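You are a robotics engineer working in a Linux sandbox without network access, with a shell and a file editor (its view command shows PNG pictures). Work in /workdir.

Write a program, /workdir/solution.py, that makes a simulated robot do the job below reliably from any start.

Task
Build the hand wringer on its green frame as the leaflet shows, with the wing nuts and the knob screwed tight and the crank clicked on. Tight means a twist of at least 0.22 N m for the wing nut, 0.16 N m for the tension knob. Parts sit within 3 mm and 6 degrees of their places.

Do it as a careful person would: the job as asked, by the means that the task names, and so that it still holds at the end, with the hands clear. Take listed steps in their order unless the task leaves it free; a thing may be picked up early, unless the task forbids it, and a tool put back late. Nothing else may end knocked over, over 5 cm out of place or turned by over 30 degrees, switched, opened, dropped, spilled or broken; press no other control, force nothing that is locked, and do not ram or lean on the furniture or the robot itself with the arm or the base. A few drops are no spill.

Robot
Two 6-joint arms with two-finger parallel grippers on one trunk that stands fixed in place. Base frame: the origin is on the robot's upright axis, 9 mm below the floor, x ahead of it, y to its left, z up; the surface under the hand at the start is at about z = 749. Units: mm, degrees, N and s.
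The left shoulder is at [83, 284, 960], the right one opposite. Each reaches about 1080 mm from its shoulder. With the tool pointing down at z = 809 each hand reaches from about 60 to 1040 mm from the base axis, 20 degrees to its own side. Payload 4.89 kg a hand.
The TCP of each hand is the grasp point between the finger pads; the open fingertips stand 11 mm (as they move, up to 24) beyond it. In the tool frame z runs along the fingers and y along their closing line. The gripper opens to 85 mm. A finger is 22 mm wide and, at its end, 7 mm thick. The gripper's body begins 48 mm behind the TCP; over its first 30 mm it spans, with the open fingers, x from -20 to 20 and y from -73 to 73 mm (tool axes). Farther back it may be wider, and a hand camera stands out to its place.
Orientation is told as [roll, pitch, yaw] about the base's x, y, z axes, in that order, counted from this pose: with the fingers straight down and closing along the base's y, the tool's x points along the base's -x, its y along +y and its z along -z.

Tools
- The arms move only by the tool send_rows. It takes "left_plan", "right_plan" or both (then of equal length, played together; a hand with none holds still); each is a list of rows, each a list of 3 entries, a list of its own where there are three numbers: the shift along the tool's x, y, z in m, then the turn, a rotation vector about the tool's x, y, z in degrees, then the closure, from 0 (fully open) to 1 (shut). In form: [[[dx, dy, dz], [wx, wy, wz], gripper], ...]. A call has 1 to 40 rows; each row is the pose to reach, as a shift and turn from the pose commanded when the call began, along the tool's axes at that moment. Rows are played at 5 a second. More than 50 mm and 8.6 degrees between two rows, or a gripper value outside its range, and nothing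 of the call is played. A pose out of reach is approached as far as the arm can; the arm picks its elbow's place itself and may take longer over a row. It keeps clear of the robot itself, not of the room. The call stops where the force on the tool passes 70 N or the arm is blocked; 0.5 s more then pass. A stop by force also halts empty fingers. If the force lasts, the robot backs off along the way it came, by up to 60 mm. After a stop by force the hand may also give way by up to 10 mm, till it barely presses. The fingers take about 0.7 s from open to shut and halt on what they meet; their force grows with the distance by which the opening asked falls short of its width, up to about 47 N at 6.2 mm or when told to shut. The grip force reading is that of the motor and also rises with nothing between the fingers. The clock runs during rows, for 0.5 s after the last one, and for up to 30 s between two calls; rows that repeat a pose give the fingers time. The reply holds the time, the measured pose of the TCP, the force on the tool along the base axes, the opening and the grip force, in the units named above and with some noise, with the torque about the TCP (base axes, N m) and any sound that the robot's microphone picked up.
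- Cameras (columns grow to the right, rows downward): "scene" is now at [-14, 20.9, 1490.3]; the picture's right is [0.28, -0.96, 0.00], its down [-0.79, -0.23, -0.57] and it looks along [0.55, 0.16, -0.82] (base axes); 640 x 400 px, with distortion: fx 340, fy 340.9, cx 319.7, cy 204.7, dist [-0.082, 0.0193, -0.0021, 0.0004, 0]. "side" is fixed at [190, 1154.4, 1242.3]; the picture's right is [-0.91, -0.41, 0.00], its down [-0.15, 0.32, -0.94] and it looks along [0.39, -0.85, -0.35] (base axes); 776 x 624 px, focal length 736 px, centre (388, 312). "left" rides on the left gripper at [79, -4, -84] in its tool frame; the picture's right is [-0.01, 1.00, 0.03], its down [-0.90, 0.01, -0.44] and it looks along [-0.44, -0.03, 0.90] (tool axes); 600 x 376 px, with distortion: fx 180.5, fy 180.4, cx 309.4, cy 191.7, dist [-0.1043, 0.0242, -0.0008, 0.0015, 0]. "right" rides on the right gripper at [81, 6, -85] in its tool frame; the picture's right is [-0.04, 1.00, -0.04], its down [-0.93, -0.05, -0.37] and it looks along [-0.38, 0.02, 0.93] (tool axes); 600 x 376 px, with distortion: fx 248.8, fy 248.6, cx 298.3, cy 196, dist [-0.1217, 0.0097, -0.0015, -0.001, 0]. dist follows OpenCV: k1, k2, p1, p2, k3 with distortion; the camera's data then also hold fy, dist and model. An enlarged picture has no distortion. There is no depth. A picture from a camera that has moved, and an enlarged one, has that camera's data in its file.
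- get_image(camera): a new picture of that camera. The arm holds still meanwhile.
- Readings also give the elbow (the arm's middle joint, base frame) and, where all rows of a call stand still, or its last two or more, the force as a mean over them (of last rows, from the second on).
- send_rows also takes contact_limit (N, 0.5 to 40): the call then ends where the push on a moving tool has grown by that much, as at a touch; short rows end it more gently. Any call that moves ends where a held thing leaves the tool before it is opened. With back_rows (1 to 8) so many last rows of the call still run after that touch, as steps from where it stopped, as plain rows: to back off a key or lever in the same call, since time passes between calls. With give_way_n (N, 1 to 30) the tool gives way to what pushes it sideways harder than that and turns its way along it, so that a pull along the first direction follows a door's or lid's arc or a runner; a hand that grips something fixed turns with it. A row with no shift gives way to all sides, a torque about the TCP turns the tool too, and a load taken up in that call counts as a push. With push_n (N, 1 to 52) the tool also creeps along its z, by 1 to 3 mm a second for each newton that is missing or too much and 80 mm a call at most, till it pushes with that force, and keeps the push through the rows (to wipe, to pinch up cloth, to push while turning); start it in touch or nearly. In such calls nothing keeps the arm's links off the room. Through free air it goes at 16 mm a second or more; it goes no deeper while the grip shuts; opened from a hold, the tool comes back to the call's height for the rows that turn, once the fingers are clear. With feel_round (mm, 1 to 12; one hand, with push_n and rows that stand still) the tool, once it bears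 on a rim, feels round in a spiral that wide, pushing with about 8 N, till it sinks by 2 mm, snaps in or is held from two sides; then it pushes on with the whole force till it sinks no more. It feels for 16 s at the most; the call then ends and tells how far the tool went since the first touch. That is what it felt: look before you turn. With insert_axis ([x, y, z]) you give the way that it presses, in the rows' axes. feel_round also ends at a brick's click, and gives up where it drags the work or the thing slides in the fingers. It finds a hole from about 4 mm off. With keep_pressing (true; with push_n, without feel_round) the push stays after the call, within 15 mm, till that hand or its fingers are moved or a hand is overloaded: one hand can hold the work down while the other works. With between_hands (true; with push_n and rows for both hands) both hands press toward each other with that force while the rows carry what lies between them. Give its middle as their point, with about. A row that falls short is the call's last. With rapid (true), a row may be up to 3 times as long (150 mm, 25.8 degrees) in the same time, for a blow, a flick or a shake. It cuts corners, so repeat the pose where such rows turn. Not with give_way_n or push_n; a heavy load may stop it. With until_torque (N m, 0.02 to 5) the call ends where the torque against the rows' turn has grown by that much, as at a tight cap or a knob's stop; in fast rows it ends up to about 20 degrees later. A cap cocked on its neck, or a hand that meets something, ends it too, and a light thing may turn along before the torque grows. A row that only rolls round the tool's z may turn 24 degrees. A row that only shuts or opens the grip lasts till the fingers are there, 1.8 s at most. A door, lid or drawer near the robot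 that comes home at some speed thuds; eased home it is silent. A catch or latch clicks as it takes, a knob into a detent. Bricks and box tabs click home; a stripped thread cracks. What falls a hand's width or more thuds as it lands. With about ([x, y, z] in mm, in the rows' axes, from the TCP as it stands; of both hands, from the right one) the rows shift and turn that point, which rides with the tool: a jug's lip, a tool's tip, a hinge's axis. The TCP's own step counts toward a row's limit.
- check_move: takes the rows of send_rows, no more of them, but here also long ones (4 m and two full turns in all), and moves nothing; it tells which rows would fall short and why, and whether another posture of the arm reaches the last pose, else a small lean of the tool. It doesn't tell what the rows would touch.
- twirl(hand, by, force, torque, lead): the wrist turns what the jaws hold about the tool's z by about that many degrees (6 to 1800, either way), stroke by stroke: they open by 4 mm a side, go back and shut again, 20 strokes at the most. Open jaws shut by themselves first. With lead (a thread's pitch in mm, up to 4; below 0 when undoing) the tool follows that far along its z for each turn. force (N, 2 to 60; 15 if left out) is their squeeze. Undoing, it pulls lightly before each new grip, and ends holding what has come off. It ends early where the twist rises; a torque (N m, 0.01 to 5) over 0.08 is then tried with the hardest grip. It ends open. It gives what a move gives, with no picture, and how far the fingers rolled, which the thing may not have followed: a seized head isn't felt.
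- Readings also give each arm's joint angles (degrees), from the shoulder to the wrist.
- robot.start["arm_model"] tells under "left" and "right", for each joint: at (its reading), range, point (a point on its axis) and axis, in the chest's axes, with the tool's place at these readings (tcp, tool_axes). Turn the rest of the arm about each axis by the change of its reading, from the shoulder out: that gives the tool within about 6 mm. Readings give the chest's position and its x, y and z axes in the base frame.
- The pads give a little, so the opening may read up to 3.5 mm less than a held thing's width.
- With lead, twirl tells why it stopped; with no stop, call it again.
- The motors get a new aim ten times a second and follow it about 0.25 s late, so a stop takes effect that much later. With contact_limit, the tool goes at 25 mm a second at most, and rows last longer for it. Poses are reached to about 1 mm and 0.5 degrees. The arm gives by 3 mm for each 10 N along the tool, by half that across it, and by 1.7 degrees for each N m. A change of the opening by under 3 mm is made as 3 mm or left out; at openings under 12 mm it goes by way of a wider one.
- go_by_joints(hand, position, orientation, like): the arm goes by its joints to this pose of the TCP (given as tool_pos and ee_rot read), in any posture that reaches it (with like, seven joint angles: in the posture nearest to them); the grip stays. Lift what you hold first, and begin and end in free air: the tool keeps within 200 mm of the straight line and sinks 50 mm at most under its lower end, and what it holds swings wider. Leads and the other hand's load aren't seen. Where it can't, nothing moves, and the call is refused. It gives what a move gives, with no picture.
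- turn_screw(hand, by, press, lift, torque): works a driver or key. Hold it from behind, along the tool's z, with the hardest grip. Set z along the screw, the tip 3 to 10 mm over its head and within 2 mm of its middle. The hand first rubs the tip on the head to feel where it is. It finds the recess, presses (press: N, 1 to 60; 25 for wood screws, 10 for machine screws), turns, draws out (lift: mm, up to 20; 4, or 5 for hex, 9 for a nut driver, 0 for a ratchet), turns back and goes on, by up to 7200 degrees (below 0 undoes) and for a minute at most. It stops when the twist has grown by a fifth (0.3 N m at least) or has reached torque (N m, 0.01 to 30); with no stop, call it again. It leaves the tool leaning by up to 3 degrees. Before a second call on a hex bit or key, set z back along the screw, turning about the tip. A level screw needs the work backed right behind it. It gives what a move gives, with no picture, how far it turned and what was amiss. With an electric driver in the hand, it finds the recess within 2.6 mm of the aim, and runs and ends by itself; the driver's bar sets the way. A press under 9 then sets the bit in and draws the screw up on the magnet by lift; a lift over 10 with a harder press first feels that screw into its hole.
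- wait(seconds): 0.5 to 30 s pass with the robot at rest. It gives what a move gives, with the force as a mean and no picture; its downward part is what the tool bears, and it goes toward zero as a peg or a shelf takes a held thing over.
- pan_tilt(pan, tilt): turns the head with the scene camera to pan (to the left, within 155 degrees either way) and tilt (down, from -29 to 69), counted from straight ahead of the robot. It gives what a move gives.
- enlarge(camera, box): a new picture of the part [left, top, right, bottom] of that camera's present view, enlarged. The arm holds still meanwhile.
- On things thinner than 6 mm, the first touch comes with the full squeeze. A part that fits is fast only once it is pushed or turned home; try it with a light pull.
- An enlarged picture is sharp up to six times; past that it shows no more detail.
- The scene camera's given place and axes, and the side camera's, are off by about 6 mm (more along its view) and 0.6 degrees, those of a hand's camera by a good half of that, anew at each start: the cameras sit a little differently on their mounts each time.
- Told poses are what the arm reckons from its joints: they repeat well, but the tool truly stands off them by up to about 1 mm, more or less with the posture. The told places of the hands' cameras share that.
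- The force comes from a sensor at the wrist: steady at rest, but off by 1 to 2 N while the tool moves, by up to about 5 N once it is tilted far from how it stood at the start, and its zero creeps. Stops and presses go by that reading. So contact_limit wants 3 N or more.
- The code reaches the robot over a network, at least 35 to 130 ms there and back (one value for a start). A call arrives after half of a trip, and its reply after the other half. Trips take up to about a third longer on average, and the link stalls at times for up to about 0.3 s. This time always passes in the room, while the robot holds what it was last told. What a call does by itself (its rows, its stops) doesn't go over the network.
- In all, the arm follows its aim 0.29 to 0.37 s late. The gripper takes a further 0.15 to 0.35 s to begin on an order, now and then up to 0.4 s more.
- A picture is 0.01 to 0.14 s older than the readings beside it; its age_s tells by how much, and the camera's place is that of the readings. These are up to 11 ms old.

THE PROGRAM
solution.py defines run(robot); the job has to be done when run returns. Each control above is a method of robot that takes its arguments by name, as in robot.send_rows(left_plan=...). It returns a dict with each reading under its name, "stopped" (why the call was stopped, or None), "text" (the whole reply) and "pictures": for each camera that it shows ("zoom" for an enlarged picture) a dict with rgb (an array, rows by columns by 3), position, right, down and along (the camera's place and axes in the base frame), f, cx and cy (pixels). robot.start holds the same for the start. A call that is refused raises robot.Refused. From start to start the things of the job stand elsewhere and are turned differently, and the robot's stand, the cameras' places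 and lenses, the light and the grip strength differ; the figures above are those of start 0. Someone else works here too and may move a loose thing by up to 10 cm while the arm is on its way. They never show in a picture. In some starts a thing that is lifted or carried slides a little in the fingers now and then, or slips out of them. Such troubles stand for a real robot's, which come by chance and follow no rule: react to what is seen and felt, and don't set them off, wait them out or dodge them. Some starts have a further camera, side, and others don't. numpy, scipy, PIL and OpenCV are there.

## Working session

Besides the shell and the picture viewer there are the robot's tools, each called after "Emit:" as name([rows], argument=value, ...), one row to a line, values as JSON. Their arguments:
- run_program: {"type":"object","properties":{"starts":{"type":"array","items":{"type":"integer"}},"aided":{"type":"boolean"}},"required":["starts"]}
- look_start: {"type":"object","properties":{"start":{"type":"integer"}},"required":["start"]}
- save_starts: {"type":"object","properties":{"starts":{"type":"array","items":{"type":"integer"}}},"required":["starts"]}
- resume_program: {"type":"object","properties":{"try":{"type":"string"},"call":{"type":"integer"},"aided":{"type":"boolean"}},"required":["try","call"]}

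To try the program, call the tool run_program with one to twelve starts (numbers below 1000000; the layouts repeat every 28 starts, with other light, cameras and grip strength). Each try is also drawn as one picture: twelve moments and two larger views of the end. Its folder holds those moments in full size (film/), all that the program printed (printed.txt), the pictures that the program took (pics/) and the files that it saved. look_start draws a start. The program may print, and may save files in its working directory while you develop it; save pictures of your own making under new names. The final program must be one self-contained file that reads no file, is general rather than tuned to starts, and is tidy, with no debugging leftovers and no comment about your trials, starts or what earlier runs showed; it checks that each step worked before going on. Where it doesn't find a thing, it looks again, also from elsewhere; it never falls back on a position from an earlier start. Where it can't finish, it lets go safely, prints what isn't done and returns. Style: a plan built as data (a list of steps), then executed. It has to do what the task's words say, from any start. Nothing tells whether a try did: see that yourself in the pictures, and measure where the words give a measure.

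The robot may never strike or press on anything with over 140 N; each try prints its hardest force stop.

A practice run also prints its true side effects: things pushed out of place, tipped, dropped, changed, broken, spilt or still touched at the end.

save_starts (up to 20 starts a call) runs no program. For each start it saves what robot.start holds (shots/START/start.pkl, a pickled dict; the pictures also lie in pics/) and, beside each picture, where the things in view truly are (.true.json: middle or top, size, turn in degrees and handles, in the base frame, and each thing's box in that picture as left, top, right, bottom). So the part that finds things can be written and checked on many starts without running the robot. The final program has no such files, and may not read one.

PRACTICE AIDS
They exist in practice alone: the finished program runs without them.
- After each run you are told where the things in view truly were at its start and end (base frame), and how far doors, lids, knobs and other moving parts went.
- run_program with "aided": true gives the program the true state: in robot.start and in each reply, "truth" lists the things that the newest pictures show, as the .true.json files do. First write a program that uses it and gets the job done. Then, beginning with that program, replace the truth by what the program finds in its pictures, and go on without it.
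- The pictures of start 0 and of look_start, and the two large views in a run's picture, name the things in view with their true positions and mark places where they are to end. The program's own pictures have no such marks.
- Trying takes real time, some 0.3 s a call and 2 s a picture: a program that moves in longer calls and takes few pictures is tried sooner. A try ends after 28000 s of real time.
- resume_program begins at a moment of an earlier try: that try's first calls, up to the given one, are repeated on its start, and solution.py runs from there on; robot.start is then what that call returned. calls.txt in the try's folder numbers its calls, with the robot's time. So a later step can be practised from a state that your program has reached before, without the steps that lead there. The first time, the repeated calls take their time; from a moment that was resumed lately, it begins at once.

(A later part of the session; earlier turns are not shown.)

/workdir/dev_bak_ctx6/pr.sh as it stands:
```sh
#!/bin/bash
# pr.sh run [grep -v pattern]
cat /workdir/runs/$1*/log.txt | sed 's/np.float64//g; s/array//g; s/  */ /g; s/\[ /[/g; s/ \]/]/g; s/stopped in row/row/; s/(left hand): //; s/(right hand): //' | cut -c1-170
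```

Emit:
run_program(starts=[256,257,258,259,260,262,263,264], aided=true)

```text
start 256: the program ran to its end; ended at 1330 s after 608 calls; force stops 0; side effects: none; picture: runs/041_start256/film.png
truly, at the start (base frame, mm): drip pan middle [448.0, 164.0, 758.0], turned -106.0 degrees; pale bearing block middle [355.0, 509.0, 758.0], turned -123.0 degrees; dark bearing block middle [376.0, -91.0, 764.0], turned 20.0 degrees; coil spring middle [340.0, 2.0, 761.0], turned 130.0 degrees; feed board middle [518.0, -214.0, 753.0], turned 165.0 degrees; pale bearing block middle [683.0, 94.0, 758.0], turned 149.0 degrees; dark bearing block middle [744.0, 283.0, 764.0], turned 68.0 degrees; coil spring middle [648.0, -42.0, 761.0], turned -151.0 degrees; feed board middle [479.0, -347.0, 753.0], turned 164.0 degrees; grey roller middle [608.0, 635.0, 777.0], turned -94.0 degrees; white roller middle [613.0, 554.0, 777.0], turned -94.0 degrees; pressure bar middle [591.0, 431.0, 753.0], turned 15.0 degrees; top bridge middle [342.0, 156.0, 757.0], turned -91.0 degrees; gear guard middle [432.0, 316.0, 801.0], turned -23.0 degrees; wing nut middle [487.0, -2.0, 756.0], turned -151.0 degrees; wing nut middle [493.0, 59.0, 756.0], turned -31.0 degrees
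truly, at the end (base frame, mm): drip pan middle [581.0, 169.0, 766.0], turned 89.0 degrees; pale bearing block middle [584.0, 275.0, 816.0], turned -91.0 degrees; dark bearing block middle [579.0, 65.0, 891.0], turned 89.0 degrees; coil spring middle [584.0, 276.0, 911.0], turned 174.0 degrees; feed board middle [642.0, 169.0, 833.0], turned 89.0 degrees; pale bearing block middle [579.0, 65.0, 816.0], turned -91.0 degrees; dark bearing block middle [584.0, 275.0, 891.0], turned 89.0 degrees; coil spring middle [580.0, 66.0, 911.0], turned -168.0 degrees; feed board middle [520.0, 171.0, 833.0], turned -91.0 degrees; grey roller middle [582.0, 168.0, 828.0], turned -1.0 degrees; white roller middle [582.0, 178.0, 874.0], turned -1.0 degrees; pressure bar middle [581.0, 171.0, 931.0], turned -91.0 degrees; top bridge middle [582.0, 169.0, 955.0], turned -91.0 degrees; gear guard middle [584.0, 303.0, 851.0], turned -92.0 degrees; wing nut middle [605.0, 64.0, 968.0], turned 81.0 degrees; wing nut middle [557.0, 275.0, 968.0], turned 116.0 degrees
The wringer is built.

start 257: the program ran to its end; ended at 1342 s after 524 calls; force stops 0; side effects: none; picture: runs/041_start257/film.png
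truly, at the start (base frame, mm): drip pan middle [466.0, 215.0, 757.0], turned 92.0 degrees; pale bearing block middle [315.0, -352.0, 757.0], turned -33.0 degrees; dark bearing block middle [381.0, -20.0, 763.0], turned -30.0 degrees; coil spring middle [384.0, -139.0, 760.0], turned 46.0 degrees; feed board middle [565.0, -168.0, 752.0], turned 6.0 degrees; pale bearing block middle [669.0, 55.0, 757.0], turned -14.0 degrees; dark bearing block middle [556.0, 347.0, 763.0], turned -16.0 degrees; coil spring middle [449.0, 70.0, 760.0], turned -21.0 degrees; feed board middle [719.0, 362.0, 752.0], turned 146.0 degrees; grey roller middle [456.0, 583.0, 777.0], turned -91.0 degrees; white roller middle [472.0, 504.0, 777.0], turned -91.0 degrees; pressure bar middle [497.0, -313.0, 752.0], turned 172.0 degrees; top bridge middle [356.0, 155.0, 756.0], turned -94.0 degrees; gear guard middle [361.0, 357.0, 800.0], turned 159.0 degrees; wing nut middle [413.0, -107.0, 755.0], turned -170.0 degrees; wing nut middle [309.0, -79.0, 755.0], turned 6.0 degrees
truly, at the end (base frame, mm): drip pan middle [573.0, 136.0, 765.0], turned -95.0 degrees; pale bearing block middle [581.0, 241.0, 815.0], turned 85.0 degrees; dark bearing block middle [581.0, 242.0, 890.0], turned 86.0 degrees; coil spring middle [565.0, 32.0, 910.0], turned 28.0 degrees; feed board middle [565.0, -168.0, 752.0], turned 6.0 degrees; pale bearing block middle [565.0, 31.0, 815.0], turned -94.0 degrees; dark bearing block middle [564.0, 32.0, 890.0], turned -95.0 degrees; coil spring middle [581.0, 241.0, 910.0], turned 6.0 degrees; feed board middle [719.0, 362.0, 752.0], turned 146.0 degrees; grey roller middle [573.0, 130.0, 827.0], turned -4.0 degrees; white roller middle [573.0, 143.0, 873.0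], turned -4.0 degrees; pressure bar middle [573.0, 137.0, 930.0], turned -95.0 degrees; top bridge middle [356.0, 155.0, 756.0], turned -94.0 degrees; gear guard middle [361.0, 357.0, 800.0], turned 159.0 degrees; wing nut middle [413.0, -107.0, 755.0], turned -170.0 degrees; wing nut middle [309.0, -79.0, 755.0], turned 6.0 degrees
SKIPPED pressure bar
Not fitted: pressure bar, gear guard, top bridge, wing nut, wing nut, tension knob, feed board, feed board, crank.

start 258: the program ran to its end; ended at 1688 s after 769 calls; force stops 0; side effects: none; picture: runs/041_start258/film.png
truly, at the start (base frame, mm): drip pan middle [477.0, 152.0, 756.0], turned 106.0 degrees; pale bearing block middle [366.0, 74.0, 756.0], turned 138.0 degrees; dark bearing block middle [633.0, 22.0, 762.0], turned 115.0 degrees; coil spring middle [315.0, 549.0, 759.0], turned 44.0 degrees; feed board middle [483.0, -82.0, 751.0], turned 4.0 degrees; pale bearing block middle [450.0, 340.0, 756.0], turned 7.0 degrees; dark bearing block middle [413.0, 29.0, 762.0], turned 153.0 degrees; coil spring middle [663.0, -27.0, 759.0], turned 43.0 degrees; feed board middle [531.0, 448.0, 751.0], turned -17.0 degrees; grey roller middle [518.0, 581.0, 775.0], turned 111.0 degrees; white roller middle [480.0, 652.0, 775.0], turned 111.0 degrees; pressure bar middle [621.0, -225.0, 751.0], turned 59.0 degrees; top bridge middle [329.0, 250.0, 755.0], turned -93.0 degrees; gear guard middle [346.0, 417.0, 799.0], turned -141.0 degrees; wing nut middle [444.0, -233.0, 754.0], turned -19.0 degrees; wing nut middle [325.0, -31.0, 754.0], turned 39.0 degrees
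truly, at the end (base frame, mm): drip pan middle [553.0, 226.0, 764.0], turned 96.0 degrees; pale bearing block middle [541.0, 330.0, 814.0], turned 96.0 degrees; dark bearing block middle [563.0, 121.0, 889.0], turned 96.0 degrees; coil spring middle [542.0, 331.0, 909.0], turned 4.0 degrees; feed board middle [613.0, 231.0, 831.0], turned -84.0 degrees; pale bearing block middle [562.0, 121.0, 814.0], turned 96.0 degrees; dark bearing block middle [542.0, 330.0, 889.0], turned -84.0 degrees; coil spring middle [562.0, 121.0, 909.0], turned 34.0 degrees; feed board middle [492.0, 219.0, 831.0], turned -84.0 degrees; grey roller middle [553.0, 224.0, 826.0], turned 6.0 degrees; white roller middle [552.0, 234.0, 872.0], turned 6.0 degrees; pressure bar middle [553.0, 226.0, 929.0], turned -84.0 degrees; top bridge middle [552.0, 226.0, 953.0], turned 96.0 degrees; gear guard middle [540.0, 358.0, 849.0], turned -84.0 degrees; wing nut middle [588.0, 123.0, 966.0], turned -91.0 degrees; wing nut middle [516.0, 327.0, 966.0], turned 118.0 degrees
The wringer is built.

start 259: the program ran to its end; ended at 880 s after 327 calls; force stops 0; side effects: none; picture: runs/041_start259/film.png
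truly, at the start (base frame, mm): drip pan middle [608.0, 129.0, 755.0], turned -94.0 degrees; pale bearing block middle [791.0, -33.0, 756.0], turned 98.0 degrees; dark bearing block middle [519.0, 475.0, 761.0], turned -43.0 degrees; coil spring middle [653.0, 243.0, 758.0], turned -65.0 degrees; feed board middle [738.0, 345.0, 750.0], turned -167.0 degrees; pale bearing block middle [506.0, -105.0, 756.0], turned -171.0 degrees; dark bearing block middle [741.0, -40.0, 761.0], turned -162.0 degrees; coil spring middle [617.0, 3.0, 758.0], turned 33.0 degrees; feed board middle [530.0, 196.0, 750.0], turned -87.0 degrees; grey roller middle [742.0, 471.0, 775.0], turned 68.0 degrees; white roller middle [762.0, 549.0, 775.0], turned 68.0 degrees; pressure bar middle [707.0, -206.0, 750.0], turned 168.0 degrees; top bridge middle [689.0, -333.0, 754.0], turned -12.0 degrees; gear guard middle [527.0, 379.0, 798.0], turned 111.0 degrees; wing nut middle [669.0, 131.0, 753.0], turned 47.0 degrees; wing nut middle [463.0, -333.0, 753.0], turned -149.0 degrees
truly, at the end (base frame, mm): drip pan middle [734.0, 119.0, 763.0], turned 86.0 degrees; pale bearing block middle [726.0, 14.0, 814.0], turned 86.0 degrees; dark bearing block middle [519.0, 475.0, 761.0], turned -43.0 degrees; coil spring middle [653.0, 243.0, 758.0], turned -65.0 degrees; feed board middle [738.0, 345.0, 750.0], turned -167.0 degrees; pale bearing block middle [742.0, 224.0, 814.0], turned 86.0 degrees; dark bearing block middle [741.0, -40.0, 761.0], turned -162.0 degrees; coil spring middle [617.0, 3.0, 758.0], turned 33.0 degrees; feed board middle [530.0, 196.0, 750.0], turned -87.0 degrees; grey roller middle [734.0, 115.0, 826.0], turned -4.0 degrees; white roller middle [959.0, 57.0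, 767.0], turned 84.0 degrees; pressure bar middle [707.0, -206.0, 750.0], turned 168.0 degrees; top bridge middle [689.0, -333.0, 754.0], turned -12.0 degrees; gear guard middle [527.0, 379.0, 798.0], turned 111.0 degrees; wing nut middle [669.0, 131.0, 753.0], turned 47.0 degrees; wing nut middle [463.0, -333.0, 753.0], turned -149.0 degrees
SKIPPED white roller
Not fitted: white roller, dark bearing block, dark bearing block, coil spring, coil spring, pressure bar, gear guard, top bridge, wing nut, wing nut, tension knob, feed board, feed board, crank.

start 260: the program ran to its end; ended at 1772 s after 794 calls; force stops 0; side effects: none; picture: runs/041_start260/film.png
truly, at the start (base frame, mm): drip pan middle [543.0, 204.0, 759.0], turned -88.0 degrees; pale bearing block middle [422.0, -402.0, 760.0], turned -94.0 degrees; dark bearing block middle [460.0, -355.0, 765.0], turned 37.0 degrees; coil spring middle [509.0, 7.0, 762.0], turned -98.0 degrees; feed board middle [578.0, -276.0, 754.0], turned 20.0 degrees; pale bearing block middle [428.0, 392.0, 760.0], turned 79.0 degrees; dark bearing block middle [473.0, -4.0, 765.0], turned -165.0 degrees; coil spring middle [735.0, 11.0, 762.0], turned -13.0 degrees; feed board middle [633.0, 333.0, 754.0], turned 167.0 degrees; grey roller middle [636.0, 424.0, 779.0], turned 83.0 degrees; white roller middle [637.0, 505.0, 779.0], turned 83.0 degrees; pressure bar middle [647.0, -384.0, 754.0], turned 21.0 degrees; top bridge middle [433.0, 146.0, 758.0], turned -91.0 degrees; gear guard middle [739.0, 588.0, 802.0], turned 24.0 degrees; wing nut middle [413.0, -126.0, 757.0], turned -133.0 degrees; wing nut middle [447.0, 346.0, 757.0], turned 19.0 degrees
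truly, at the end (base frame, mm): drip pan middle [630.0, 98.0, 767.0], turned 86.0 degrees; pale bearing block middle [623.0, -6.0, 818.0], turned -94.0 degrees; dark bearing block middle [637.0, 204.0, 893.0], turned 86.0 degrees; coil spring middle [636.0, 204.0, 913.0], turned -102.0 degrees; feed board middle [690.0, 95.0, 834.0], turned 86.0 degrees; pale bearing block middle [636.0, 204.0, 818.0], turned 86.0 degrees; dark bearing block middle [623.0, -6.0, 893.0], turned 86.0 degrees; coil spring middle [624.0, -6.0, 913.0], turned 13.0 degrees; feed board middle [570.0, 102.0, 834.0], turned 86.0 degrees; grey roller middle [630.0, 97.0, 830.0], turned -4.0 degrees; white roller middle [631.0, 106.0, 876.0], turned -4.0 degrees; pressure bar middle [630.0, 98.0, 933.0], turned 86.0 degrees; top bridge middle [629.0, 98.0, 956.0], turned -94.0 degrees; gear guard middle [638.0, 231.0, 852.0], turned -94.0 degrees; wing nut middle [610.0, 205.0, 969.0], turned -68.0 degrees; wing nut middle [649.0, -8.0, 969.0], turned 61.0 degrees
The wringer is built.

start 262: the program ran to its end; ended at 1932 s after 904 calls; force stops 0; side effects: none; picture: runs/041_start262/film.png
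truly, at the start (base frame, mm): drip pan middle [593.0, 278.0, 752.0], turned -86.0 degrees; pale bearing block middle [460.0, -10.0, 752.0], turned 86.0 degrees; dark bearing block middle [618.0, 487.0, 758.0], turned -45.0 degrees; coil spring middle [546.0, 146.0, 755.0], turned -111.0 degrees; feed board middle [675.0, -89.0, 747.0], turned 8.0 degrees; pale bearing block middle [765.0, -181.0, 752.0], turned -119.0 degrees; dark bearing block middle [506.0, 590.0, 758.0], turned 155.0 degrees; coil spring middle [495.0, 73.0, 755.0], turned -86.0 degrees; feed board middle [657.0, -282.0, 747.0], turned -174.0 degrees; grey roller middle [764.0, 624.0, 772.0], turned 102.0 degrees; white roller middle [738.0, 701.0, 772.0], turned 102.0 degrees; pressure bar middle [767.0, 447.0, 747.0], turned -20.0 degrees; top bridge middle [483.0, 230.0, 751.0], turned -92.0 degrees; gear guard middle [496.0, 382.0, 795.0], turned -81.0 degrees; wing nut middle [653.0, 51.0, 750.0], turned 163.0 degrees; wing nut middle [467.0, -248.0, 750.0], turned -148.0 degrees
truly, at the end (base frame, mm): drip pan middle [708.0, 256.0, 760.0], turned 86.0 degrees; pale bearing block middle [715.0, 362.0, 810.0], turned 86.0 degrees; dark bearing block middle [715.0, 362.0, 886.0], turned -94.0 degrees; coil spring middle [716.0, 362.0, 906.0], turned -100.0 degrees; feed board middle [768.0, 252.0, 827.0], turned 86.0 degrees; pale bearing block middle [700.0, 152.0, 810.0], turned -94.0 degrees; dark bearing block middle [700.0, 152.0, 886.0], turned 86.0 degrees; coil spring middle [701.0, 151.0, 906.0], turned 150.0 degrees; feed board middle [647.0, 260.0, 827.0], turned -94.0 degrees; grey roller middle [709.0, 255.0, 822.0], turned -4.0 degrees; white roller middle [709.0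, 264.0, 868.0], turned -4.0 degrees; pressure bar middle [708.0, 255.0, 926.0], turned 86.0 degrees; top bridge middle [708.0, 256.0, 949.0], turned 86.0 degrees; gear guard middle [718.0, 389.0, 845.0], turned -94.0 degrees; wing nut middle [689.0, 363.0, 962.0], turned -70.0 degrees; wing nut middle [726.0, 150.0, 962.0], turned -104.0 degrees
The wringer is built.

start 263: the program ran to its end; ended at 2161 s after 911 calls; force stops 0; side effects: none; picture: runs/041_start263/film.png
truly, at the start (base frame, mm): drip pan middle [479.0, 221.0, 756.0], turned 97.0 degrees; pale bearing block middle [479.0, -209.0, 756.0], turned -58.0 degrees; dark bearing block middle [495.0, 352.0, 762.0], turned 132.0 degrees; coil spring middle [685.0, 180.0, 759.0], turned -8.0 degrees; feed board middle [595.0, -114.0, 751.0], turned 7.0 degrees; pale bearing block middle [391.0, 77.0, 756.0], turned -42.0 degrees; dark bearing block middle [478.0, 34.0, 762.0], turned 115.0 degrees; coil spring middle [471.0, -307.0, 759.0], turned 14.0 degrees; feed board middle [619.0, -193.0, 751.0], turned 5.0 degrees; grey roller middle [559.0, 596.0, 776.0], turned 79.0 degrees; white roller middle [562.0, 677.0, 776.0], turned 78.0 degrees; pressure bar middle [623.0, 443.0, 751.0], turned -171.0 degrees; top bridge middle [364.0, 245.0, 755.0], turned -86.0 degrees; gear guard middle [448.0, 459.0, 799.0], turned -159.0 degrees; wing nut middle [357.0, 424.0, 754.0], turned -106.0 degrees; wing nut middle [545.0, 188.0, 753.0], turned 115.0 degrees
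truly, at the end (base frame, mm): drip pan middle [599.0, 227.0, 764.0], turned -88.0 degrees; pale bearing block middle [602.0, 123.0, 814.0], turned -88.0 degrees; dark bearing block middle [602.0, 123.0, 890.0], turned 92.0 degrees; coil spring middle [603.0, 123.0, 910.0], turned 112.0 degrees; feed board middle [659.0, 229.0, 831.0], turned -88.0 degrees; pale bearing block middle [594.0, 333.0, 814.0], turned -88.0 degrees; dark bearing block middle [595.0, 333.0, 890.0], turned 92.0 degrees; coil spring middle [595.0, 332.0, 910.0], turned 75.0 degrees; feed board middle [538.0, 225.0, 831.0], turned 92.0 degrees; grey roller middle [599.0, 226.0, 827.0], turned 2.0 degrees; white roller middle [599.0, 235.0, 872.0], turned 2.0 degrees; pressure bar middle [599.0, 227.0, 930.0], turned 92.0 degrees; top bridge middle [599.0, 227.0, 953.0], turned -88.0 degrees; gear guard middle [594.0, 360.0, 849.0], turned -88.0 degrees; wing nut middle [628.0, 123.0, 966.0], turned 86.0 degrees; wing nut middle [568.0, 331.0, 966.0], turned 117.0 degrees
The wringer is built.

start 264: the program ran to its end; ended at 2340 s after 872 calls; force stops 0; side effects: none; picture: runs/041_start264/film.png
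truly, at the start (base frame, mm): drip pan middle [546.0, 256.0, 761.0], turned -85.0 degrees; pale bearing block middle [395.0, -232.0, 761.0], turned -93.0 degrees; dark bearing block middle [531.0, 409.0, 767.0], turned 47.0 degrees; coil spring middle [507.0, -243.0, 764.0], turned -73.0 degrees; feed board middle [671.0, -135.0, 756.0], turned 6.0 degrees; pale bearing block middle [450.0, 40.0, 761.0], turned 83.0 degrees; dark bearing block middle [596.0, 478.0, 767.0], turned 40.0 degrees; coil spring middle [516.0, 110.0, 764.0], turned -11.0 degrees; feed board middle [637.0, -272.0, 756.0], turned -41.0 degrees; grey roller middle [683.0, 605.0, 780.0], turned 80.0 degrees; white roller middle [687.0, 685.0, 780.0], turned 80.0 degrees; pressure bar middle [748.0, 483.0, 756.0], turned 173.0 degrees; top bridge middle [443.0, 220.0, 760.0], turned -93.0 degrees; gear guard middle [770.0, 405.0, 804.0], turned 51.0 degrees; wing nut middle [456.0, -12.0, 759.0], turned 133.0 degrees; wing nut middle [530.0, 69.0, 759.0], turned -24.0 degrees
truly, at the end (base frame, mm): drip pan middle [666.0, 229.0, 769.0], turned 86.0 degrees; pale bearing block middle [659.0, 124.0, 819.0], turned -94.0 degrees; dark bearing block middle [672.0, 333.0, 894.0], turned 87.0 degrees; coil spring middle [658.0, 123.0, 914.0], turned -64.0 degrees; feed board middle [671.0, -135.0, 756.0], turned 6.0 degrees; pale bearing block middle [672.0, 333.0, 819.0], turned 86.0 degrees; dark bearing block middle [658.0, 124.0, 894.0], turned 87.0 degrees; coil spring middle [671.0, 333.0, 914.0], turned 16.0 degrees; feed board middle [637.0, -272.0, 756.0], turned -41.0 degrees; grey roller middle [666.0, 225.0, 831.0], turned -4.0 degrees; white roller middle [665.0, 235.0, 877.0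], turned 176.0 degrees; pressure bar middle [768.0, 269.0, 829.0], turned 167.0 degrees; top bridge middle [443.0, 220.0, 760.0], turned -93.0 degrees; gear guard middle [770.0, 405.0, 804.0], turned 51.0 degrees; wing nut middle [456.0, -12.0, 759.0], turned 133.0 degrees; wing nut middle [530.0, 69.0, 759.0], turned -24.0 degrees
SKIPPED pressure bar
Not fitted: pressure bar, gear guard, top bridge, wing nut, wing nut, tension knob, feed board, feed board, crank.
```

```bash
cd /workdir/dev && cat PARTS && wc -l $(cat PARTS) x_dev.py x_drop.py && cat build.sh && cat pr.sh && ls ../runs | tail -12
```

```text
p1_geom.py p2_parts.py p3_robot.py p4_see.py p5_world.py p5b_survey.py p6_hand.py p7_job.py
   372 p1_geom.py
   272 p2_parts.py
   202 p3_robot.py
   248 p4_see.py
   191 p5_world.py
   255 p5b_survey.py
   429 p6_hand.py
   407 p7_job.py
    89 x_dev.py
    31 x_drop.py
  2496 total
#!/bin/bash
cd /workdir/dev
cat "$@" > ../solution.py
python3 -c "import ast;ast.parse(open('/workdir/solution.py').read())"
#!/bin/bash
cat /workdir/runs/$1*/log.txt | grep -v "MISS\|^lef" | sed 's/np.float64//g; s/array//g; s/  */ /g; s/\[ /[/g; s/ \]/]/g; s/stopped in row/row/; s/(left hand): //; s/(right hand): //' | cut -c1-170
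040_start253
040_start254
040_start255
040_start261
041_start256
041_start257
041_start258
041_start259
041_start260
041_start262
041_start263
041_start264
```

```bash
cd /workdir/dev && ./pr.sh 041_start257 | awk '/^DONE/{buf=""} {buf=buf"\n"$0} END{print buf}' | grep -v "best pose\|sightings" | cut -c1-220 | head -80
```

```text
DONE coil spring 321 756.2 766 99
 locate pressure bar right 0.95 [-0.08 -0.14 -0.17 -0.01 -0. -0.09]
 grip False 30.0 30 [0.51 0.19 -0.07 -0. 0.08 0.17] [-0.2 0.4 1.4]
 locate pressure bar right 0.9 [-0.44 -0.1 -0.49 0. 0. -0.09]
== pressure bar right 0.0 release at 0.0
 in hand [0.83, 0.83, 0.83, 0.83, 0.83, 0.83] 0.89 [-0.04 -0.12 0.47 -0.08 -0.09 0.08 0.08] TRUE[-0.5 -0.3 0.8]
 in hand [0.79, 0.79, 0.79, 0.79, 0.79, 0.79] 0.86 [0.01 -0.07 -0.04 -0. -0.13 -0.01 0.01] TRUE[-0.3 0.5 1.7]
 guide 0.89 [-0.2 -0.68 -0.32 -0. -0. -0.02]
 DROP 335 pressure bar 0.0 [573.6 135.7 967.9] [76.58 448.32 216.77]
Fitting the pressure bar: let drop.
 in guides 0.73 [1.16 -0.13 -0.59 -0.04 -3.7 -0.18] TRUE[-1.3 0.7 -0.5]
 inspect pressure bar 0.54 0.23 [621.82 152.27 767.87] [-0.99 -0.02 0.11] TRUE[-48.8 -15.3 162.1]
 inspect pressure bar 0.79 0.29 [589.9 128.88 773.2] [-0.7 -0.01 -0.72] TRUE[-16.9 8.1 156.8]
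 inspect pressure bar 0.49 0.34 [627.39 167.41 768.54] [-0.97 0. 0.22] TRUE[-54.4 -30.4 161.5]
Fitting the pressure bar: the left arm fell short.
 inspect pressure bar 0.48 0.37 [630.98 169.58 773.57] [-0.96 0. 0.28] TRUE[-58. -32.6 156.4]
 inspect pressure bar 0.8 0.33 [588.62 145.13 771.65] [-0.82 -0.02 -0.57] TRUE[-15.6 -8.1 158.3]
 inspect pressure bar 0.43 0.28 [296.12 464.06 777.28] [-0.98 -0. -0.2] TRUE[276.9 -327.1 152.7]
 inspect pressure bar 0.48 0.37 [627.07 170.57 774.61] [-0.99 0.04 0.09] TRUE[-54.1 -33.6 155.4]
 inspect pressure bar 0.83 0.38 [543.92 134.83 753.86] [-0.12 -0. 0.99] TRUE[29.1 2.2 176.1]
Fitting the pressure bar: no pressure bar is in sight.
 inspect pressure bar 0.47 0.35 [629.09 159.61 772.08] [-0.96 -0.01 0.27] TRUE[-56.1 -22.6 157.9]
 inspect pressure bar 0.78 0.3 [591.29 151.62 773.] [-0.73 -0.01 -0.68] TRUE[-18.3 -14.6 157.]
 inspect pressure bar 0.46 0.37 [627.27 170.32 774.68] [-0.99 0.04 0.1] TRUE[-54.3 -33.3 155.3]
 inspect pressure bar 0.76 0.22 [561.36 141.26 761.14] [-0.05 -0.04 1.] TRUE[11.6 -4.3 168.9]
Fitting the pressure bar: no pressure bar is in sight.
SKIPPED pressure bar
Not fitted: pressure bar, gear guard, top bridge, wing nut, wing nut, tension knob, feed board, feed board, crank.
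```

```bash
cd /workdir/dev && cat p7_job.py
```

```text
# ---------------------------------------------------------------- the fitting of the parts

AROUND = tuple(shift(*turn(z=angle)[:3, 0] * radius)
               for radius, angles in ((1.1, (0, 180, 90, 270)), (1.6, (45, 225, 135, 315)), (2.4, range(0, 360, 60))) for angle in angles)
LENGTHWISE = (shift(y=2), shift(y=-2), shift(x=1.2), shift(x=-1.2), turn(z=0.8), turn(z=-0.8), shift(y=4), shift(y=-4))


@dataclass
class Step:
    kind: Kind
    seat: np.ndarray          # the part's place, in the frame's axes
    entry: float              # how far from its place it comes to its guides
    put: str = "lower"        # the skill that puts it on
    secure: str = None        # the skill that then makes it fast
    back: tuple = (0, 0, 1)   # the direction from which it comes
    slide: float = 0.0        # how far it may be left to slide down its guides
    nudges: tuple = AROUND    # what to try where it catches on the way
    thread: float = 0.0       # how far above its place its thread begins
    twist: float = 0.0        # with which it is tight, N m


def pose_in_guides(pictures, step, seat, screens):
    """The best fit, with its support, of the step's part anywhere on its way to the seat."""
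    shape, back = step.kind.shape, np.array(step.back)
    twists = [turn(*back * angle) for angle in range(0, 360 // len(step.kind.twins), 12)] if step.secure else [UPRIGHT]
    tilts = [UPRIGHT] + [turn(*25 * axis) for axis in (X, -X, Y, -Y) if step.thread]
    guesses = sorted((seat @ shift(*back * way) @ twist @ tilt for way in np.arange(0, step.entry + 6, 3) for twist in twists for tilt in tilts),
                     key=lambda pose: -sum(promise(picture, shape, inv(picture.pose) @ pose, screens) for picture in pictures))
    fits = [refine(pictures, shape, guess, (3, 3, 3, 6, 6, 6), reaches, screens, seat)
            for guess in [seat] + guesses[:5] for reaches in ((2, 1, 0.6), (8, 6, 4, 3, 2, 1, 0.6))]
    return max(fits, key=lambda fit: fit[1] * sum(evidence(picture, shape, fit[0], screens) for picture in pictures))


def is_home(step, pose):
    """Whether a part at this pose, in its seat's axes, is in its place, or is set to be made fast there."""
    shape, back = step.kind.shape, np.array(step.back)
    if step.secure:
        return np.linalg.norm(pose[:3, 3] * (back == 0)) < 2.5 and back @ pose[:3, :3] @ back > 0.99
    longest = np.eye(3)[np.argmax(shape.high - shape.low)]
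    ends = [shape.centre + side * longest * (shape.high - shape.low) for side in pm(0.3)]
    return np.linalg.norm(apply(pose - UPRIGHT, ends if step.kind in (SPRING, *ROLLERS) else shape.corners), axis=1).max() < 3.2


class Builder(Handler):
    def ways_down(self, step):
        """The ways to lower the part toward its seat, each with the height at which the hand must let go."""
        seat, ways, spare = self.frame.pose @ step.seat, [], self.of(step.kind, "loose")
        for arm, grasp in itertools.product(self.arms, step.kind.holds):
            reached = None
            for height in np.r_[step.entry + 60, np.arange(step.entry + 15, step.slide, -12), np.arange(step.slide, -1, -2)]:
                if not self.is_clear(arm, [lifted(seat, height) @ grasp.pose], grasp.opening, 2.0, skip=spare):
                    break
                reached = height
            if reached is not None and reached <= step.slide:
                cost = grasp.cost + reached / 7 + strain(arm, lifted(seat, reached) @ grasp.pose)
                ways.append(Way(cost, arm, grasp, lifted(seat, step.entry + 15), step.seat, reached))
        return ways

    def ways_along(self, kind, seats, path, ease=13):
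        """The ways to hold the part in which it can be led along path(seat), each with the best seat for it."""
        ways = []
        for arm, grasp in itertools.product(self.arms, kind.holds):
            tools = [[self.frame.pose @ pose @ grasp.pose for pose in path(seat)] for seat in seats]
            costs = [max(strain(arm, tool) for tool in way) for way in tools]
            for k in np.argsort(costs):
                if costs[k] < math.inf and self.is_clear(arm, tools[k], grasp.width + ease, 2.0, skip=self.of(kind, "loose")):
                    ways.append(Way(grasp.cost + costs[k], arm, grasp, tools[k][0] @ inv(grasp.pose), seats[k]))
                    break
        return ways

    def sight(self, arm, points):
        """Measures the load and the frame in one picture; returns the frame's pose as this hand sees it."""
        picture = self.measure_load(arm, [points])
        screens = self.screens(picture, arm, self.frame) + [(arm.load.thing.kind.shape, picture.tool @ arm.load.pose)]
        pose, support = refine([picture], FRAME.shape, self.frame.pose, (1, 1, 0.7, 0.05, 0.05, 0.1), (2, 1, 0.6), screens)
        say(" guide", support, six_of(inv(self.frame.pose) @ pose))
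        return pose if support > 0.4 else self.frame.pose

    def feed(self, arm, step, seat, end, near):
        """Leads the load into its guides, from the entry toward the end (both are distances from the seat), till it
        meets something. Where that is not yet near, it is nudged, first the way that it was pushed aside, and tried
        again. Returns the distance reached."""
        load, back, start = arm.load, np.array(step.back), step.entry + 4
        limit = 4.5 if load.thing.kind.shape.radius > 62 else 10

        def at(way):
            return load.tool_at(seat @ shift(*back * way) @ nudge)
        untried, best, yieldings = [UPRIGHT], math.inf, 0
        while untried:
            nudge, ways = untried.pop(0), [start]
            while ways[-1] > end:
                ways.append(max(end, ways[-1] - (5 if 30 < ways[-1] < step.entry - 10 else 1.8)))
            if apart(nudge, UPRIGHT)[0] > 4.5 or not self.is_clear(arm, [at(way) for way in ways[::4] if way > near], arm.gap, -1.0):
                continue
            arm.settle_at(at(start))
            arm.follow([at(way) for way in ways[1:]], contact_limit=limit)
            place = (inv(seat) @ arm.pose @ load.pose)[:3, 3]
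            reached, aside = back @ place, (place - nudge[:3, 3]) * (back == 0)
            say(" feed", bool(arm.reply["stopped"]), six_of(inv(seat) @ arm.pose @ load.pose), aside, arm.force, arm.reply.get("heard"))
            if reached < near:
                return reached
            if reached < best - 2.2:
                untried, best = [nudge @ further for further in step.nudges], reached
            if np.linalg.norm(aside) > 1 and yieldings < 4:
                untried, yieldings = [shift(*1.4 * aside) @ nudge] + untried, yieldings + 1
            start = min(start, reached + 4)
            arm.move(at(start), 5)
            self.measure_load(arm)
        arm.move(shift(*seat[:3, :3] @ back * (step.entry + 15 - start)) @ arm.aim, 10)
        raise Trouble("the %s does not go in as it is held" % step.kind.name)

    def sits(self, arm, thing, seat):
        """Whether the hand's camera shows the thing in this place."""
        shape = thing.kind.shape
        picture = arm.look(apply(seat, shape.corners))
        screens = self.screens(picture, arm, thing)
        ray = unit(apply(seat, shape.centre) - picture.pose[:3, 3])
        pose, support = refine([picture], shape, seat, (1, 1, 0.3, 0.3, 0.3, 0.5), (2.5, 1.5, 1, 0.6), screens, seat, thing.kind in ROLLERS)
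        off = np.linalg.norm(np.cross(apply(pose - seat, shape.corners), ray), axis=1).max()
        say(" seated", support, off, six_of(inv(seat) @ pose), truth(self, thing, seat))
        case("seated", self, arm, picture, thing, seat, pose)
        if support < 0.6 - thing.kind.ragged or off > 3:
            return False
        thing.pose = seat
        return True

    def shows(self, arm, thing, step):
        return (self.stands if step.thread else self.sits)(arm, thing, self.frame.pose @ step.seat)

    def confirm(self, arm, thing, step):
        if not self.shows(arm, thing, step):
            thing.state = "lost"
            raise Trouble("the %s does not show in its place" % thing.kind.name)

    def lower(self, step):
        """Lowers a part into its guides, from above."""
        way = self.fetch(step.kind, self.ways_down(step))
        arm, load, seat = way.arm, way.arm.load, self.frame.pose @ step.seat
        say("==", step.kind.name, arm.name, way.grasp.cost, "release at", way.release)
        self.bring(arm, way.goal)
        mouth = apply(lifted(seat, step.entry - 15), step.kind.shape.corners)
        seen = self.sight(arm, mouth + np.sign(mouth - mouth.mean(0)) * 15) @ step.seat
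        reached = self.feed(arm, step, seen, way.release or -2, step.slide + 14 if way.release else 2.2)
        self.let_go(arm, "fitted", max(50, step.entry + 20 - reached))
        self.confirm(arm, load.thing, step)

    def start(self, step):
        """Sets a nut or a screw on its thread, and turns it till the thread has caught."""
        def path(seat):
            return [lifted(seat, step.entry + 15)] + [lifted(seat, step.thread - 2) @ turn(z=-a) for a in (0, 25, 50)]
        way = self.fetch(step.kind, self.ways_along(step.kind, [step.seat @ spin for spin in spins(20)], path))
        arm, load = way.arm, way.arm.load
        say("==", step.kind.name, arm.name, way.grasp.cost, lean_and_yaw(self.frame.pose @ way.seat @ way.grasp.pose))
        self.bring(arm, way.goal)
        seat = self.sight(arm, apply(self.frame.pose @ step.seat, box(pm(40), pm(40), (-10, step.entry)))) @ way.seat
        reached = self.feed(arm, step, seat, step.thread - 5, step.thread + 3)
        arm.follow([load.tool_at(lifted(seat, reached - 1.5) @ turn(z=-angle)) for angle in range(0, 51, 5)])
        say(" turned", six_of(inv(seat) @ arm.pose @ load.pose), arm.force, arm.torque)
        self.let_go(arm, "fitted")

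    def stands(self, arm, thing, seat):
        """Whether the hand's camera shows the nut or screw on the thread over this seat; if so, its pose is measured."""
        shape = thing.kind.shape
        picture = arm.look(apply(seat, box(pm(20), pm(20), (shape.high[2] - 20, shape.high[2] + 8))))
        screens = self.screens(picture, arm, thing)
        guesses = sorted((lifted(seat, height) @ turn(z=angle) for height in range(0, 18, 3) for angle in range(0, 360 // len(thing.kind.twins), 10)),
                         key=lambda pose: promise(picture, shape, inv(picture.pose) @ pose, screens[-1:]))
        pose, support = max((refine([picture], shape, guess, (0.5, 0.5, 3, 0.1, 0.1, 8), (3, 2, 1, 0.6), screens) for guess in guesses[-4:]),
                            key=lambda fit: fit[1])
        say(" seen", support, six_of(inv(seat) @ pose), truth(self, thing, pose))
        case("gauge", self, arm, picture, thing, thing.pose, pose)
        if support < 0.5 or np.linalg.norm((pose - seat)[:2, 3]) > 4:
            return False
        thing.pose = pose
        return True

    def way_over(self, thing, arms):
        """The arm that best gets over a nut or a screw, and its tool's poses on the way down, with the wrist wound up."""
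        choices = []
        for arm, twin in itertools.product(arms, thing.kind.twins):
            tool = thing.pose @ twin @ thing.kind.wrench.pose
            path = [eased(arm, lifted(tool, height), 4 + height / 4) for height in (45, 25, 0)]
            if all(strain(arm, pose) < math.inf for pose in path):
                course, spin, _ = arm.posture(path[-1])
                choices.append((apart(tool, path[0])[1] - arm.side * course / 30 - spin / 1000, arm, path))
        if not choices:
            raise Trouble("no hand gets over the " + thing.kind.name)
        return min(choices, key=lambda choice: choice[0])[1:]

    def tighten(self, step, thing):
        """Turns a nut or a screw down, stroke by stroke, till the wrist feels well over the twist that it needs."""
        kind, seat = step.kind, self.frame.pose @ step.seat
        grasp, period = kind.wrench, 360 / len(kind.twins)

        def height():
            return thing.pose[2, 3] - seat[2, 3]
        thing.pose = lifted(seat, height()) @ turn(z=heading((inv(seat) @ thing.pose)[:3, 0]))
        arm, path = self.way_over(thing, self.arms)
        self.go(arm, path[0], grasp.opening)
        self.confirm(arm, thing, step)
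        arm, path = self.way_over(thing, [arm])
        self.go(arm, path[1])
        if arm.feel_to(path[2], 7, 5):
            raise Trouble("the fingers do not get round the " + kind.name)
        def st(n): say(n,six_of(inv(seat)@arm.pose@inv(grasp.pose))[:3],'F',arm.force,'T',arm.torque[2]-rest,'gap',arm.gap,arm.spin)      # dev
        for stroke in range(20):
            rest, angle = arm.torque[2], arm.spin + 135
            arm.set_gap(0)
            slow = height() - kind.pitch * angle / 360 < 1.5
            seated = arm.roll(angle, 6 if slow else 22.5, kind.pitch, until_torque=0.1)
            if seated or not stroke: st(" turn %d" % stroke)      # dev
            while seated and arm.torque[2] - rest < 1.55 * step.twist and arm.spin > -168:
                arm.roll(2)
                st(" more")      # dev
            tight = arm.torque[2] - rest >= 1.55 * step.twist
            thing.pose = arm.aim @ inv(grasp.pose)
            arm.set_gap(grasp.opening)
            if tight:
                break
            arm.roll(-period * ((168 - arm.spin) // period))
            if stroke % 4 == 1:
                self.confirm(arm, thing, step)
                arm.settle_at(lifted(arm.aim, (thing.pose @ grasp.pose - arm.aim)[2, 3]))
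        arm.move(eased(arm, lifted(arm.aim, 50), 15), 15, settle=1)
        self.confirm(arm, thing, step)
        if not tight or height() > 3.5:
            raise Trouble("the %s is not screwed down" % kind.name)

    def hook_on(self, step):
        """Hooks a board onto its pegs aslant, as the rollers leave no room for the hand, and lets it sink flat."""
        def ways(approach):
            return self.ways_along(step.kind, [lifted(step.seat, step.entry) @ turn(y=slant) for slant in range(18, 30, 2)],
                                   lambda seat: (lifted(seat, 8) @ shift(z=approach), lifted(seat, 8), lifted(seat, -3)), 6)
        way = self.fetch(step.kind, ways(40) + [replace(way, cost=way.cost + 3) for way in ways(18)])
        arm, load = way.arm, way.arm.load
        say("==", step.kind.name, arm.name, way.grasp.cost, round(math.degrees(math.acos(way.seat[2, 2]))))
        self.bring(arm, way.goal)
        seat = self.sight(arm, apply(self.frame.pose @ step.seat, step.kind.shape.corners)) @ way.seat
        arm.feel_to(load.tool_at(lifted(seat, 8)), 6, 5)
        arm.settle_at(load.tool_at(lifted(seat, 4)))
        touched = arm.feel_to(load.tool_at(lifted(seat, -5)), 4, 1)
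        say(" touch", touched, (arm.pose @ load.pose - seat)[:3, 3] @ self.frame.pose[:3, :3], six_of(inv(seat) @ arm.pose @ load.pose)[3:], arm.force, arm.torque)
        self.let_go(arm, "fitted", 70, 6)
        if not self.shows(arm, load.thing, step):
            self.press_down(step, load.thing)

    def prod(self, thing, spots, push):
        """Brings a hand's shut fingertips 30 mm before one of the spots on the thing; returns the arm and the tool's pose there."""
        turns = [turn(*unit(np.cross(-Z, push) + 0.001 * turn(z=way)[:3, 0]) * lean) @ turn(z=spin) @ DOWN if push[2] else
                 turn(*push * way) @ turn(*np.cross(-Z, push) * lean) @ turn(z=spin) @ DOWN
                 for way in ((0, 45, 90, 135, 180, 225, 270, 315) if push[2] else (0, -25, 25))
                 for lean in ((15, 30, 45) if push[2] else (35, 45, 52)) for spin in heading(self.frame.pose[:3, 0]) + np.array((90, -90))]
        tools = [(arm, shift(*spot) @ T @ shift(z=-fingertip(0))) for arm in self.arms for spot in spots for T in turns]
        for arm, tool in sorted(tools, key=lambda choice: strain(*choice)):
            if strain(arm, tool) < math.inf and self.is_clear(arm, [tool], 0, 3, skip=[thing]) \
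                    and self.is_clear(arm, [shift(*push * -way) @ backed(tool, back) for way, back in ((18, 0), (30, 0), (30, 25), (30, 50))], 0, 2):
                arm.set_gap(0)
                if self.way_to(arm, shift(*push * -30) @ tool):
                    self.go(arm, shift(*push * -30) @ tool)
                    return arm, tool
        raise Trouble("no hand gets at the " + thing.kind.name)

    def press_down(self, step, thing):
        """Presses a board flat onto its brackets."""
        seat = self.frame.pose @ step.seat
        arm, tool = self.prod(thing, apply(seat, [(-8, 0, 14), (-8, 30, 14), (-8, -30, 14)]), -Z)
        arm.feel_to(lifted(tool, -5), 8, 2)
        say(" pressed", apply(inv(seat) @ arm.pose, gripper(0).corners)[:, 2].min() - 12, arm.force, lean_and_yaw(tool))
        arm.move(lifted(tool, 30), 10)
        arm.retreat()
        self.confirm(arm, thing, step)

    def find_square(self, seat):
        """The pose of the grey roller's square end."""
        views = [(arm, tool) for arm in self.arms for tool in self.viewpoints(arm, seat[:3, 3], 200, (20, 35, 50))]
        for arm, tool in sorted(views, key=lambda v: apply(inv(seat) @ v[1], v[0].mount[:3, 3])[1] + 10 * strain(*v))[:3]:
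            self.go(arm, tool, FULL_GAP)
            picture = arm.look(apply(seat, SQUARE.corners))
            screens = self.screens(picture, arm, self.of(GREY)[0])
            pose, support = max((refine([picture], SQUARE, seat @ turn(y=angle), (0.7, 1, 0.7, 0.1, 6, 0.1), (2, 1.2, 0.7, 0.4), screens, seat)
                                 for angle in range(-45, 45, 10)), key=lambda fit: fit[1])
            say(" square", support, six_of(inv(seat) @ pose))
            dbg("square", picture, [(SQUARE, pose)])
            if support > 0.5:
                return pose
        raise Trouble("the roller's square does not show")

    def slide_on(self, step):
        """Slides the crank onto the square, whichever way that is turned."""
        square = inv(self.frame.pose) @ self.find_square(self.frame.pose @ step.seat)
        seats = [square @ turn(y=angle) for angle in range(0, 360, 90)]
        way = self.fetch(step.kind, self.ways_along(step.kind, seats, lambda seat: [seat @ shift(y=-y) for y in (40, 20, 0)]))
        say("==", step.kind.name, way.arm.name, way.grasp.cost, six_of(way.seat))
        self.bring(way.arm, way.goal)
        self.measure_load(way.arm)
        self.feed(way.arm, step, self.frame.pose @ way.seat, 0, 8)
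        self.let_go(way.arm, "fitted")

    def press_on(self, step, thing):
        """Pushes on the crank's hub till it clicks, or till it has borne more than any click takes."""
        seat = self.frame.pose @ step.seat
        push = seat[:3, 1] * [1, 1, 0]
        arm, tool = self.prod(thing, apply(seat, [(0, -31, 0)]), push)
        arm.feel_to(tool, 5, 2)
        for _ in range(18):
            home = any(sound in str(arm.reply.get("heard")) for sound in ("snap", "click")) or -arm.force @ push > 52
            if home or (arm.pose - tool)[:3, 3] @ push > 10:
                break
            arm.move(shift(*push * 1.8) @ arm.aim, settle=2)
        short = (tool - arm.pose)[:3, 3] @ push
        say(" pushed", home, short, arm.force, arm.reply.get("heard"))
        arm.move(shift(*push * -30) @ tool, 5)
        arm.retreat()
        dbg("pressed", arm.look(apply(seat, box(pm(70), (-80, 0), pm(70)))))
        if not home or short > 0.5:
            thing.state = "lost"
            raise Trouble("the crank did not click on")

    def is_at(self, thing, step, within=30):
        off = (thing.pose - self.frame.pose @ step.seat)[:3, 3]
        return thing.kind is step.kind and np.linalg.norm(off * [1, 1, 0.2]) < within and off[2] > -25

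    def account_for(self, thing, step):
        """Looks for a thing that is not where it should be: in the step's guides if it was near them, then on the table."""
        kind, seat = thing.kind, self.frame.pose @ step.seat
        space = np.vstack([apply(seat @ shift(*way * np.array(step.back)), kind.shape.corners) for way in (0, step.entry)])
        pictures = [arm.look(space) for arm in self.round_trip(replace(thing, pose=seat), 3, thing)] if self.is_at(thing, step, 80) else []
        pose, support = pose_in_guides(pictures, step, seat, self.screens(None, but=thing)) if pictures else (seat, 0)
        if pictures: say(" in guides", support, six_of(inv(seat) @ pose), truth(self, thing, pose))      # dev
        if pictures: guided(self, pictures, thing, pose)      # dev
        self.things.remove(thing)
        if support > 0.75 - kind.ragged or (not self.find_again(kind, thing.centre) and support > 0.55 - kind.ragged):
            if is_home(step, inv(seat) @ pose):
                self.things.append(Thing(kind, pose if step.secure else seat, "fitted"))
            else:
                self.things.append(Thing(kind, pose, caught=max(45, step.entry + 15 - (pose - seat)[2, 3])))

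    def perform(self, step):
        """Does one step; after trouble it looks how things now stand, and tries again. Returns whether it is done."""
        def placed():
            return [thing for thing in self.of(step.kind, "fitted") if self.is_at(thing, step)]
        troubles = []
        for arm in self.arms:
            arm.barred.clear()
        while len(troubles) < 14 and sum(isinstance(trouble, Missing) for trouble in troubles) < 2:
            try:
                for arm in self.arms if troubles else ():
                    self.free_hand(arm)
                for thing in [thing for thing in self.things if thing.state == "lost"]:
                    self.account_for(thing, step)
                if not placed():
                    getattr(self, step.put)(step)
                for thing in placed() if step.secure else ():
                    getattr(self, step.secure)(step, thing)
                if placed():
                    return True
                raise Trouble("it is not in its place")
            except Exception as trouble:
                print("Fitting the %s: %s." % (step.kind.name, trouble))
                if not isinstance(trouble, Trouble): say("BUG", __import__("traceback").format_exc())      # dev
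                troubles.append(trouble)
        return False

    def finish(self):
        """Sets down what is still held, and takes both hands away."""
        for action in (self.free_hand, self.leave_load, lambda arm: self.go(arm, None)):
            for arm in self.arms:
                try:
                    action(arm)
                except (Trouble, self.robot.Refused) as trouble:
                    print("Clearing the %s hand: %s." % (arm.name, trouble))


ENDS = (POST_Y, -POST_Y)
PLAN = [
    Step(PAN, shift(z=8), entry=76, nudges=LENGTHWISE),
    *[Step(PALE, shift(0, y, SLOT_FLOOR), entry=140, slide=74) for y in ENDS],
    Step(GREY, shift(z=GREY_AXIS), entry=126, nudges=LENGTHWISE),
    Step(WHITE, shift(z=WHITE_AXIS), entry=80.5, nudges=(turn(y=7), *LENGTHWISE, turn(y=-7))),
    *[Step(DARK, shift(0, y, 128.3), entry=70, slide=24) for y in ENDS],
    *[Step(SPRING, shift(0, y, 151), entry=47) for y in ENDS],
    Step(BAR, shift(z=BAR_TOP - 12), entry=19, nudges=LENGTHWISE),
    Step(GUARD, shift(0, 133.7, 50), entry=106, nudges=(*AROUND[2:4], UPRIGHT, *AROUND[:8], turn(z=1.5), turn(z=-1.5), *AROUND[8:])),
    Step(BRIDGE, shift(z=POST_TOP), entry=29, nudges=(*AROUND[:4], turn(z=0.8), turn(z=-0.8), *AROUND[4:])),
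    *[Step(NUT, shift(x, y, BRIDGE_TOP), entry=16.3, put="start", secure="tighten", thread=7.5, twist=0.22) for x, y in STUDS],
    Step(KNOB, shift(z=BAR_TOP), entry=27, put="start", secure="tighten", thread=6, twist=0.16),
    *[Step(BOARD, turn(z=side) @ shift(60, 0, 80), entry=11.3, put="hook_on") for side in (180, 0)],
    Step(CRANK, shift(0, -120.5, GREY_AXIS), entry=18.5, put="slide_on", secure="press_on", back=(0, -1, 0),
         nudges=(*(turn(x=90) @ nudge @ turn(x=-90) for nudge in AROUND), turn(y=5), turn(y=-5)))]


def run(robot):
    robot = Counted(robot)      # dev
    builder, steps = Builder(robot), list(PLAN)
    try:
        builder.survey()
        surveyed(builder)      # dev
        while steps and (builder.perform(steps[0]) or skipped(builder, steps[0])):
            say("DONE", steps[0].kind.name, robot._n, robot._clock, round(time.time() - T0), round(time.process_time()))
            save_state(builder, len(steps))      # dev
            steps.pop(0)
    except (Trouble, robot.Refused) as trouble:
        print("Looking round: %s." % trouble)
    builder.finish()
    print("Not fitted: %s." % ", ".join(step.kind.name for step in steps) if steps else "The wringer is built.")
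```

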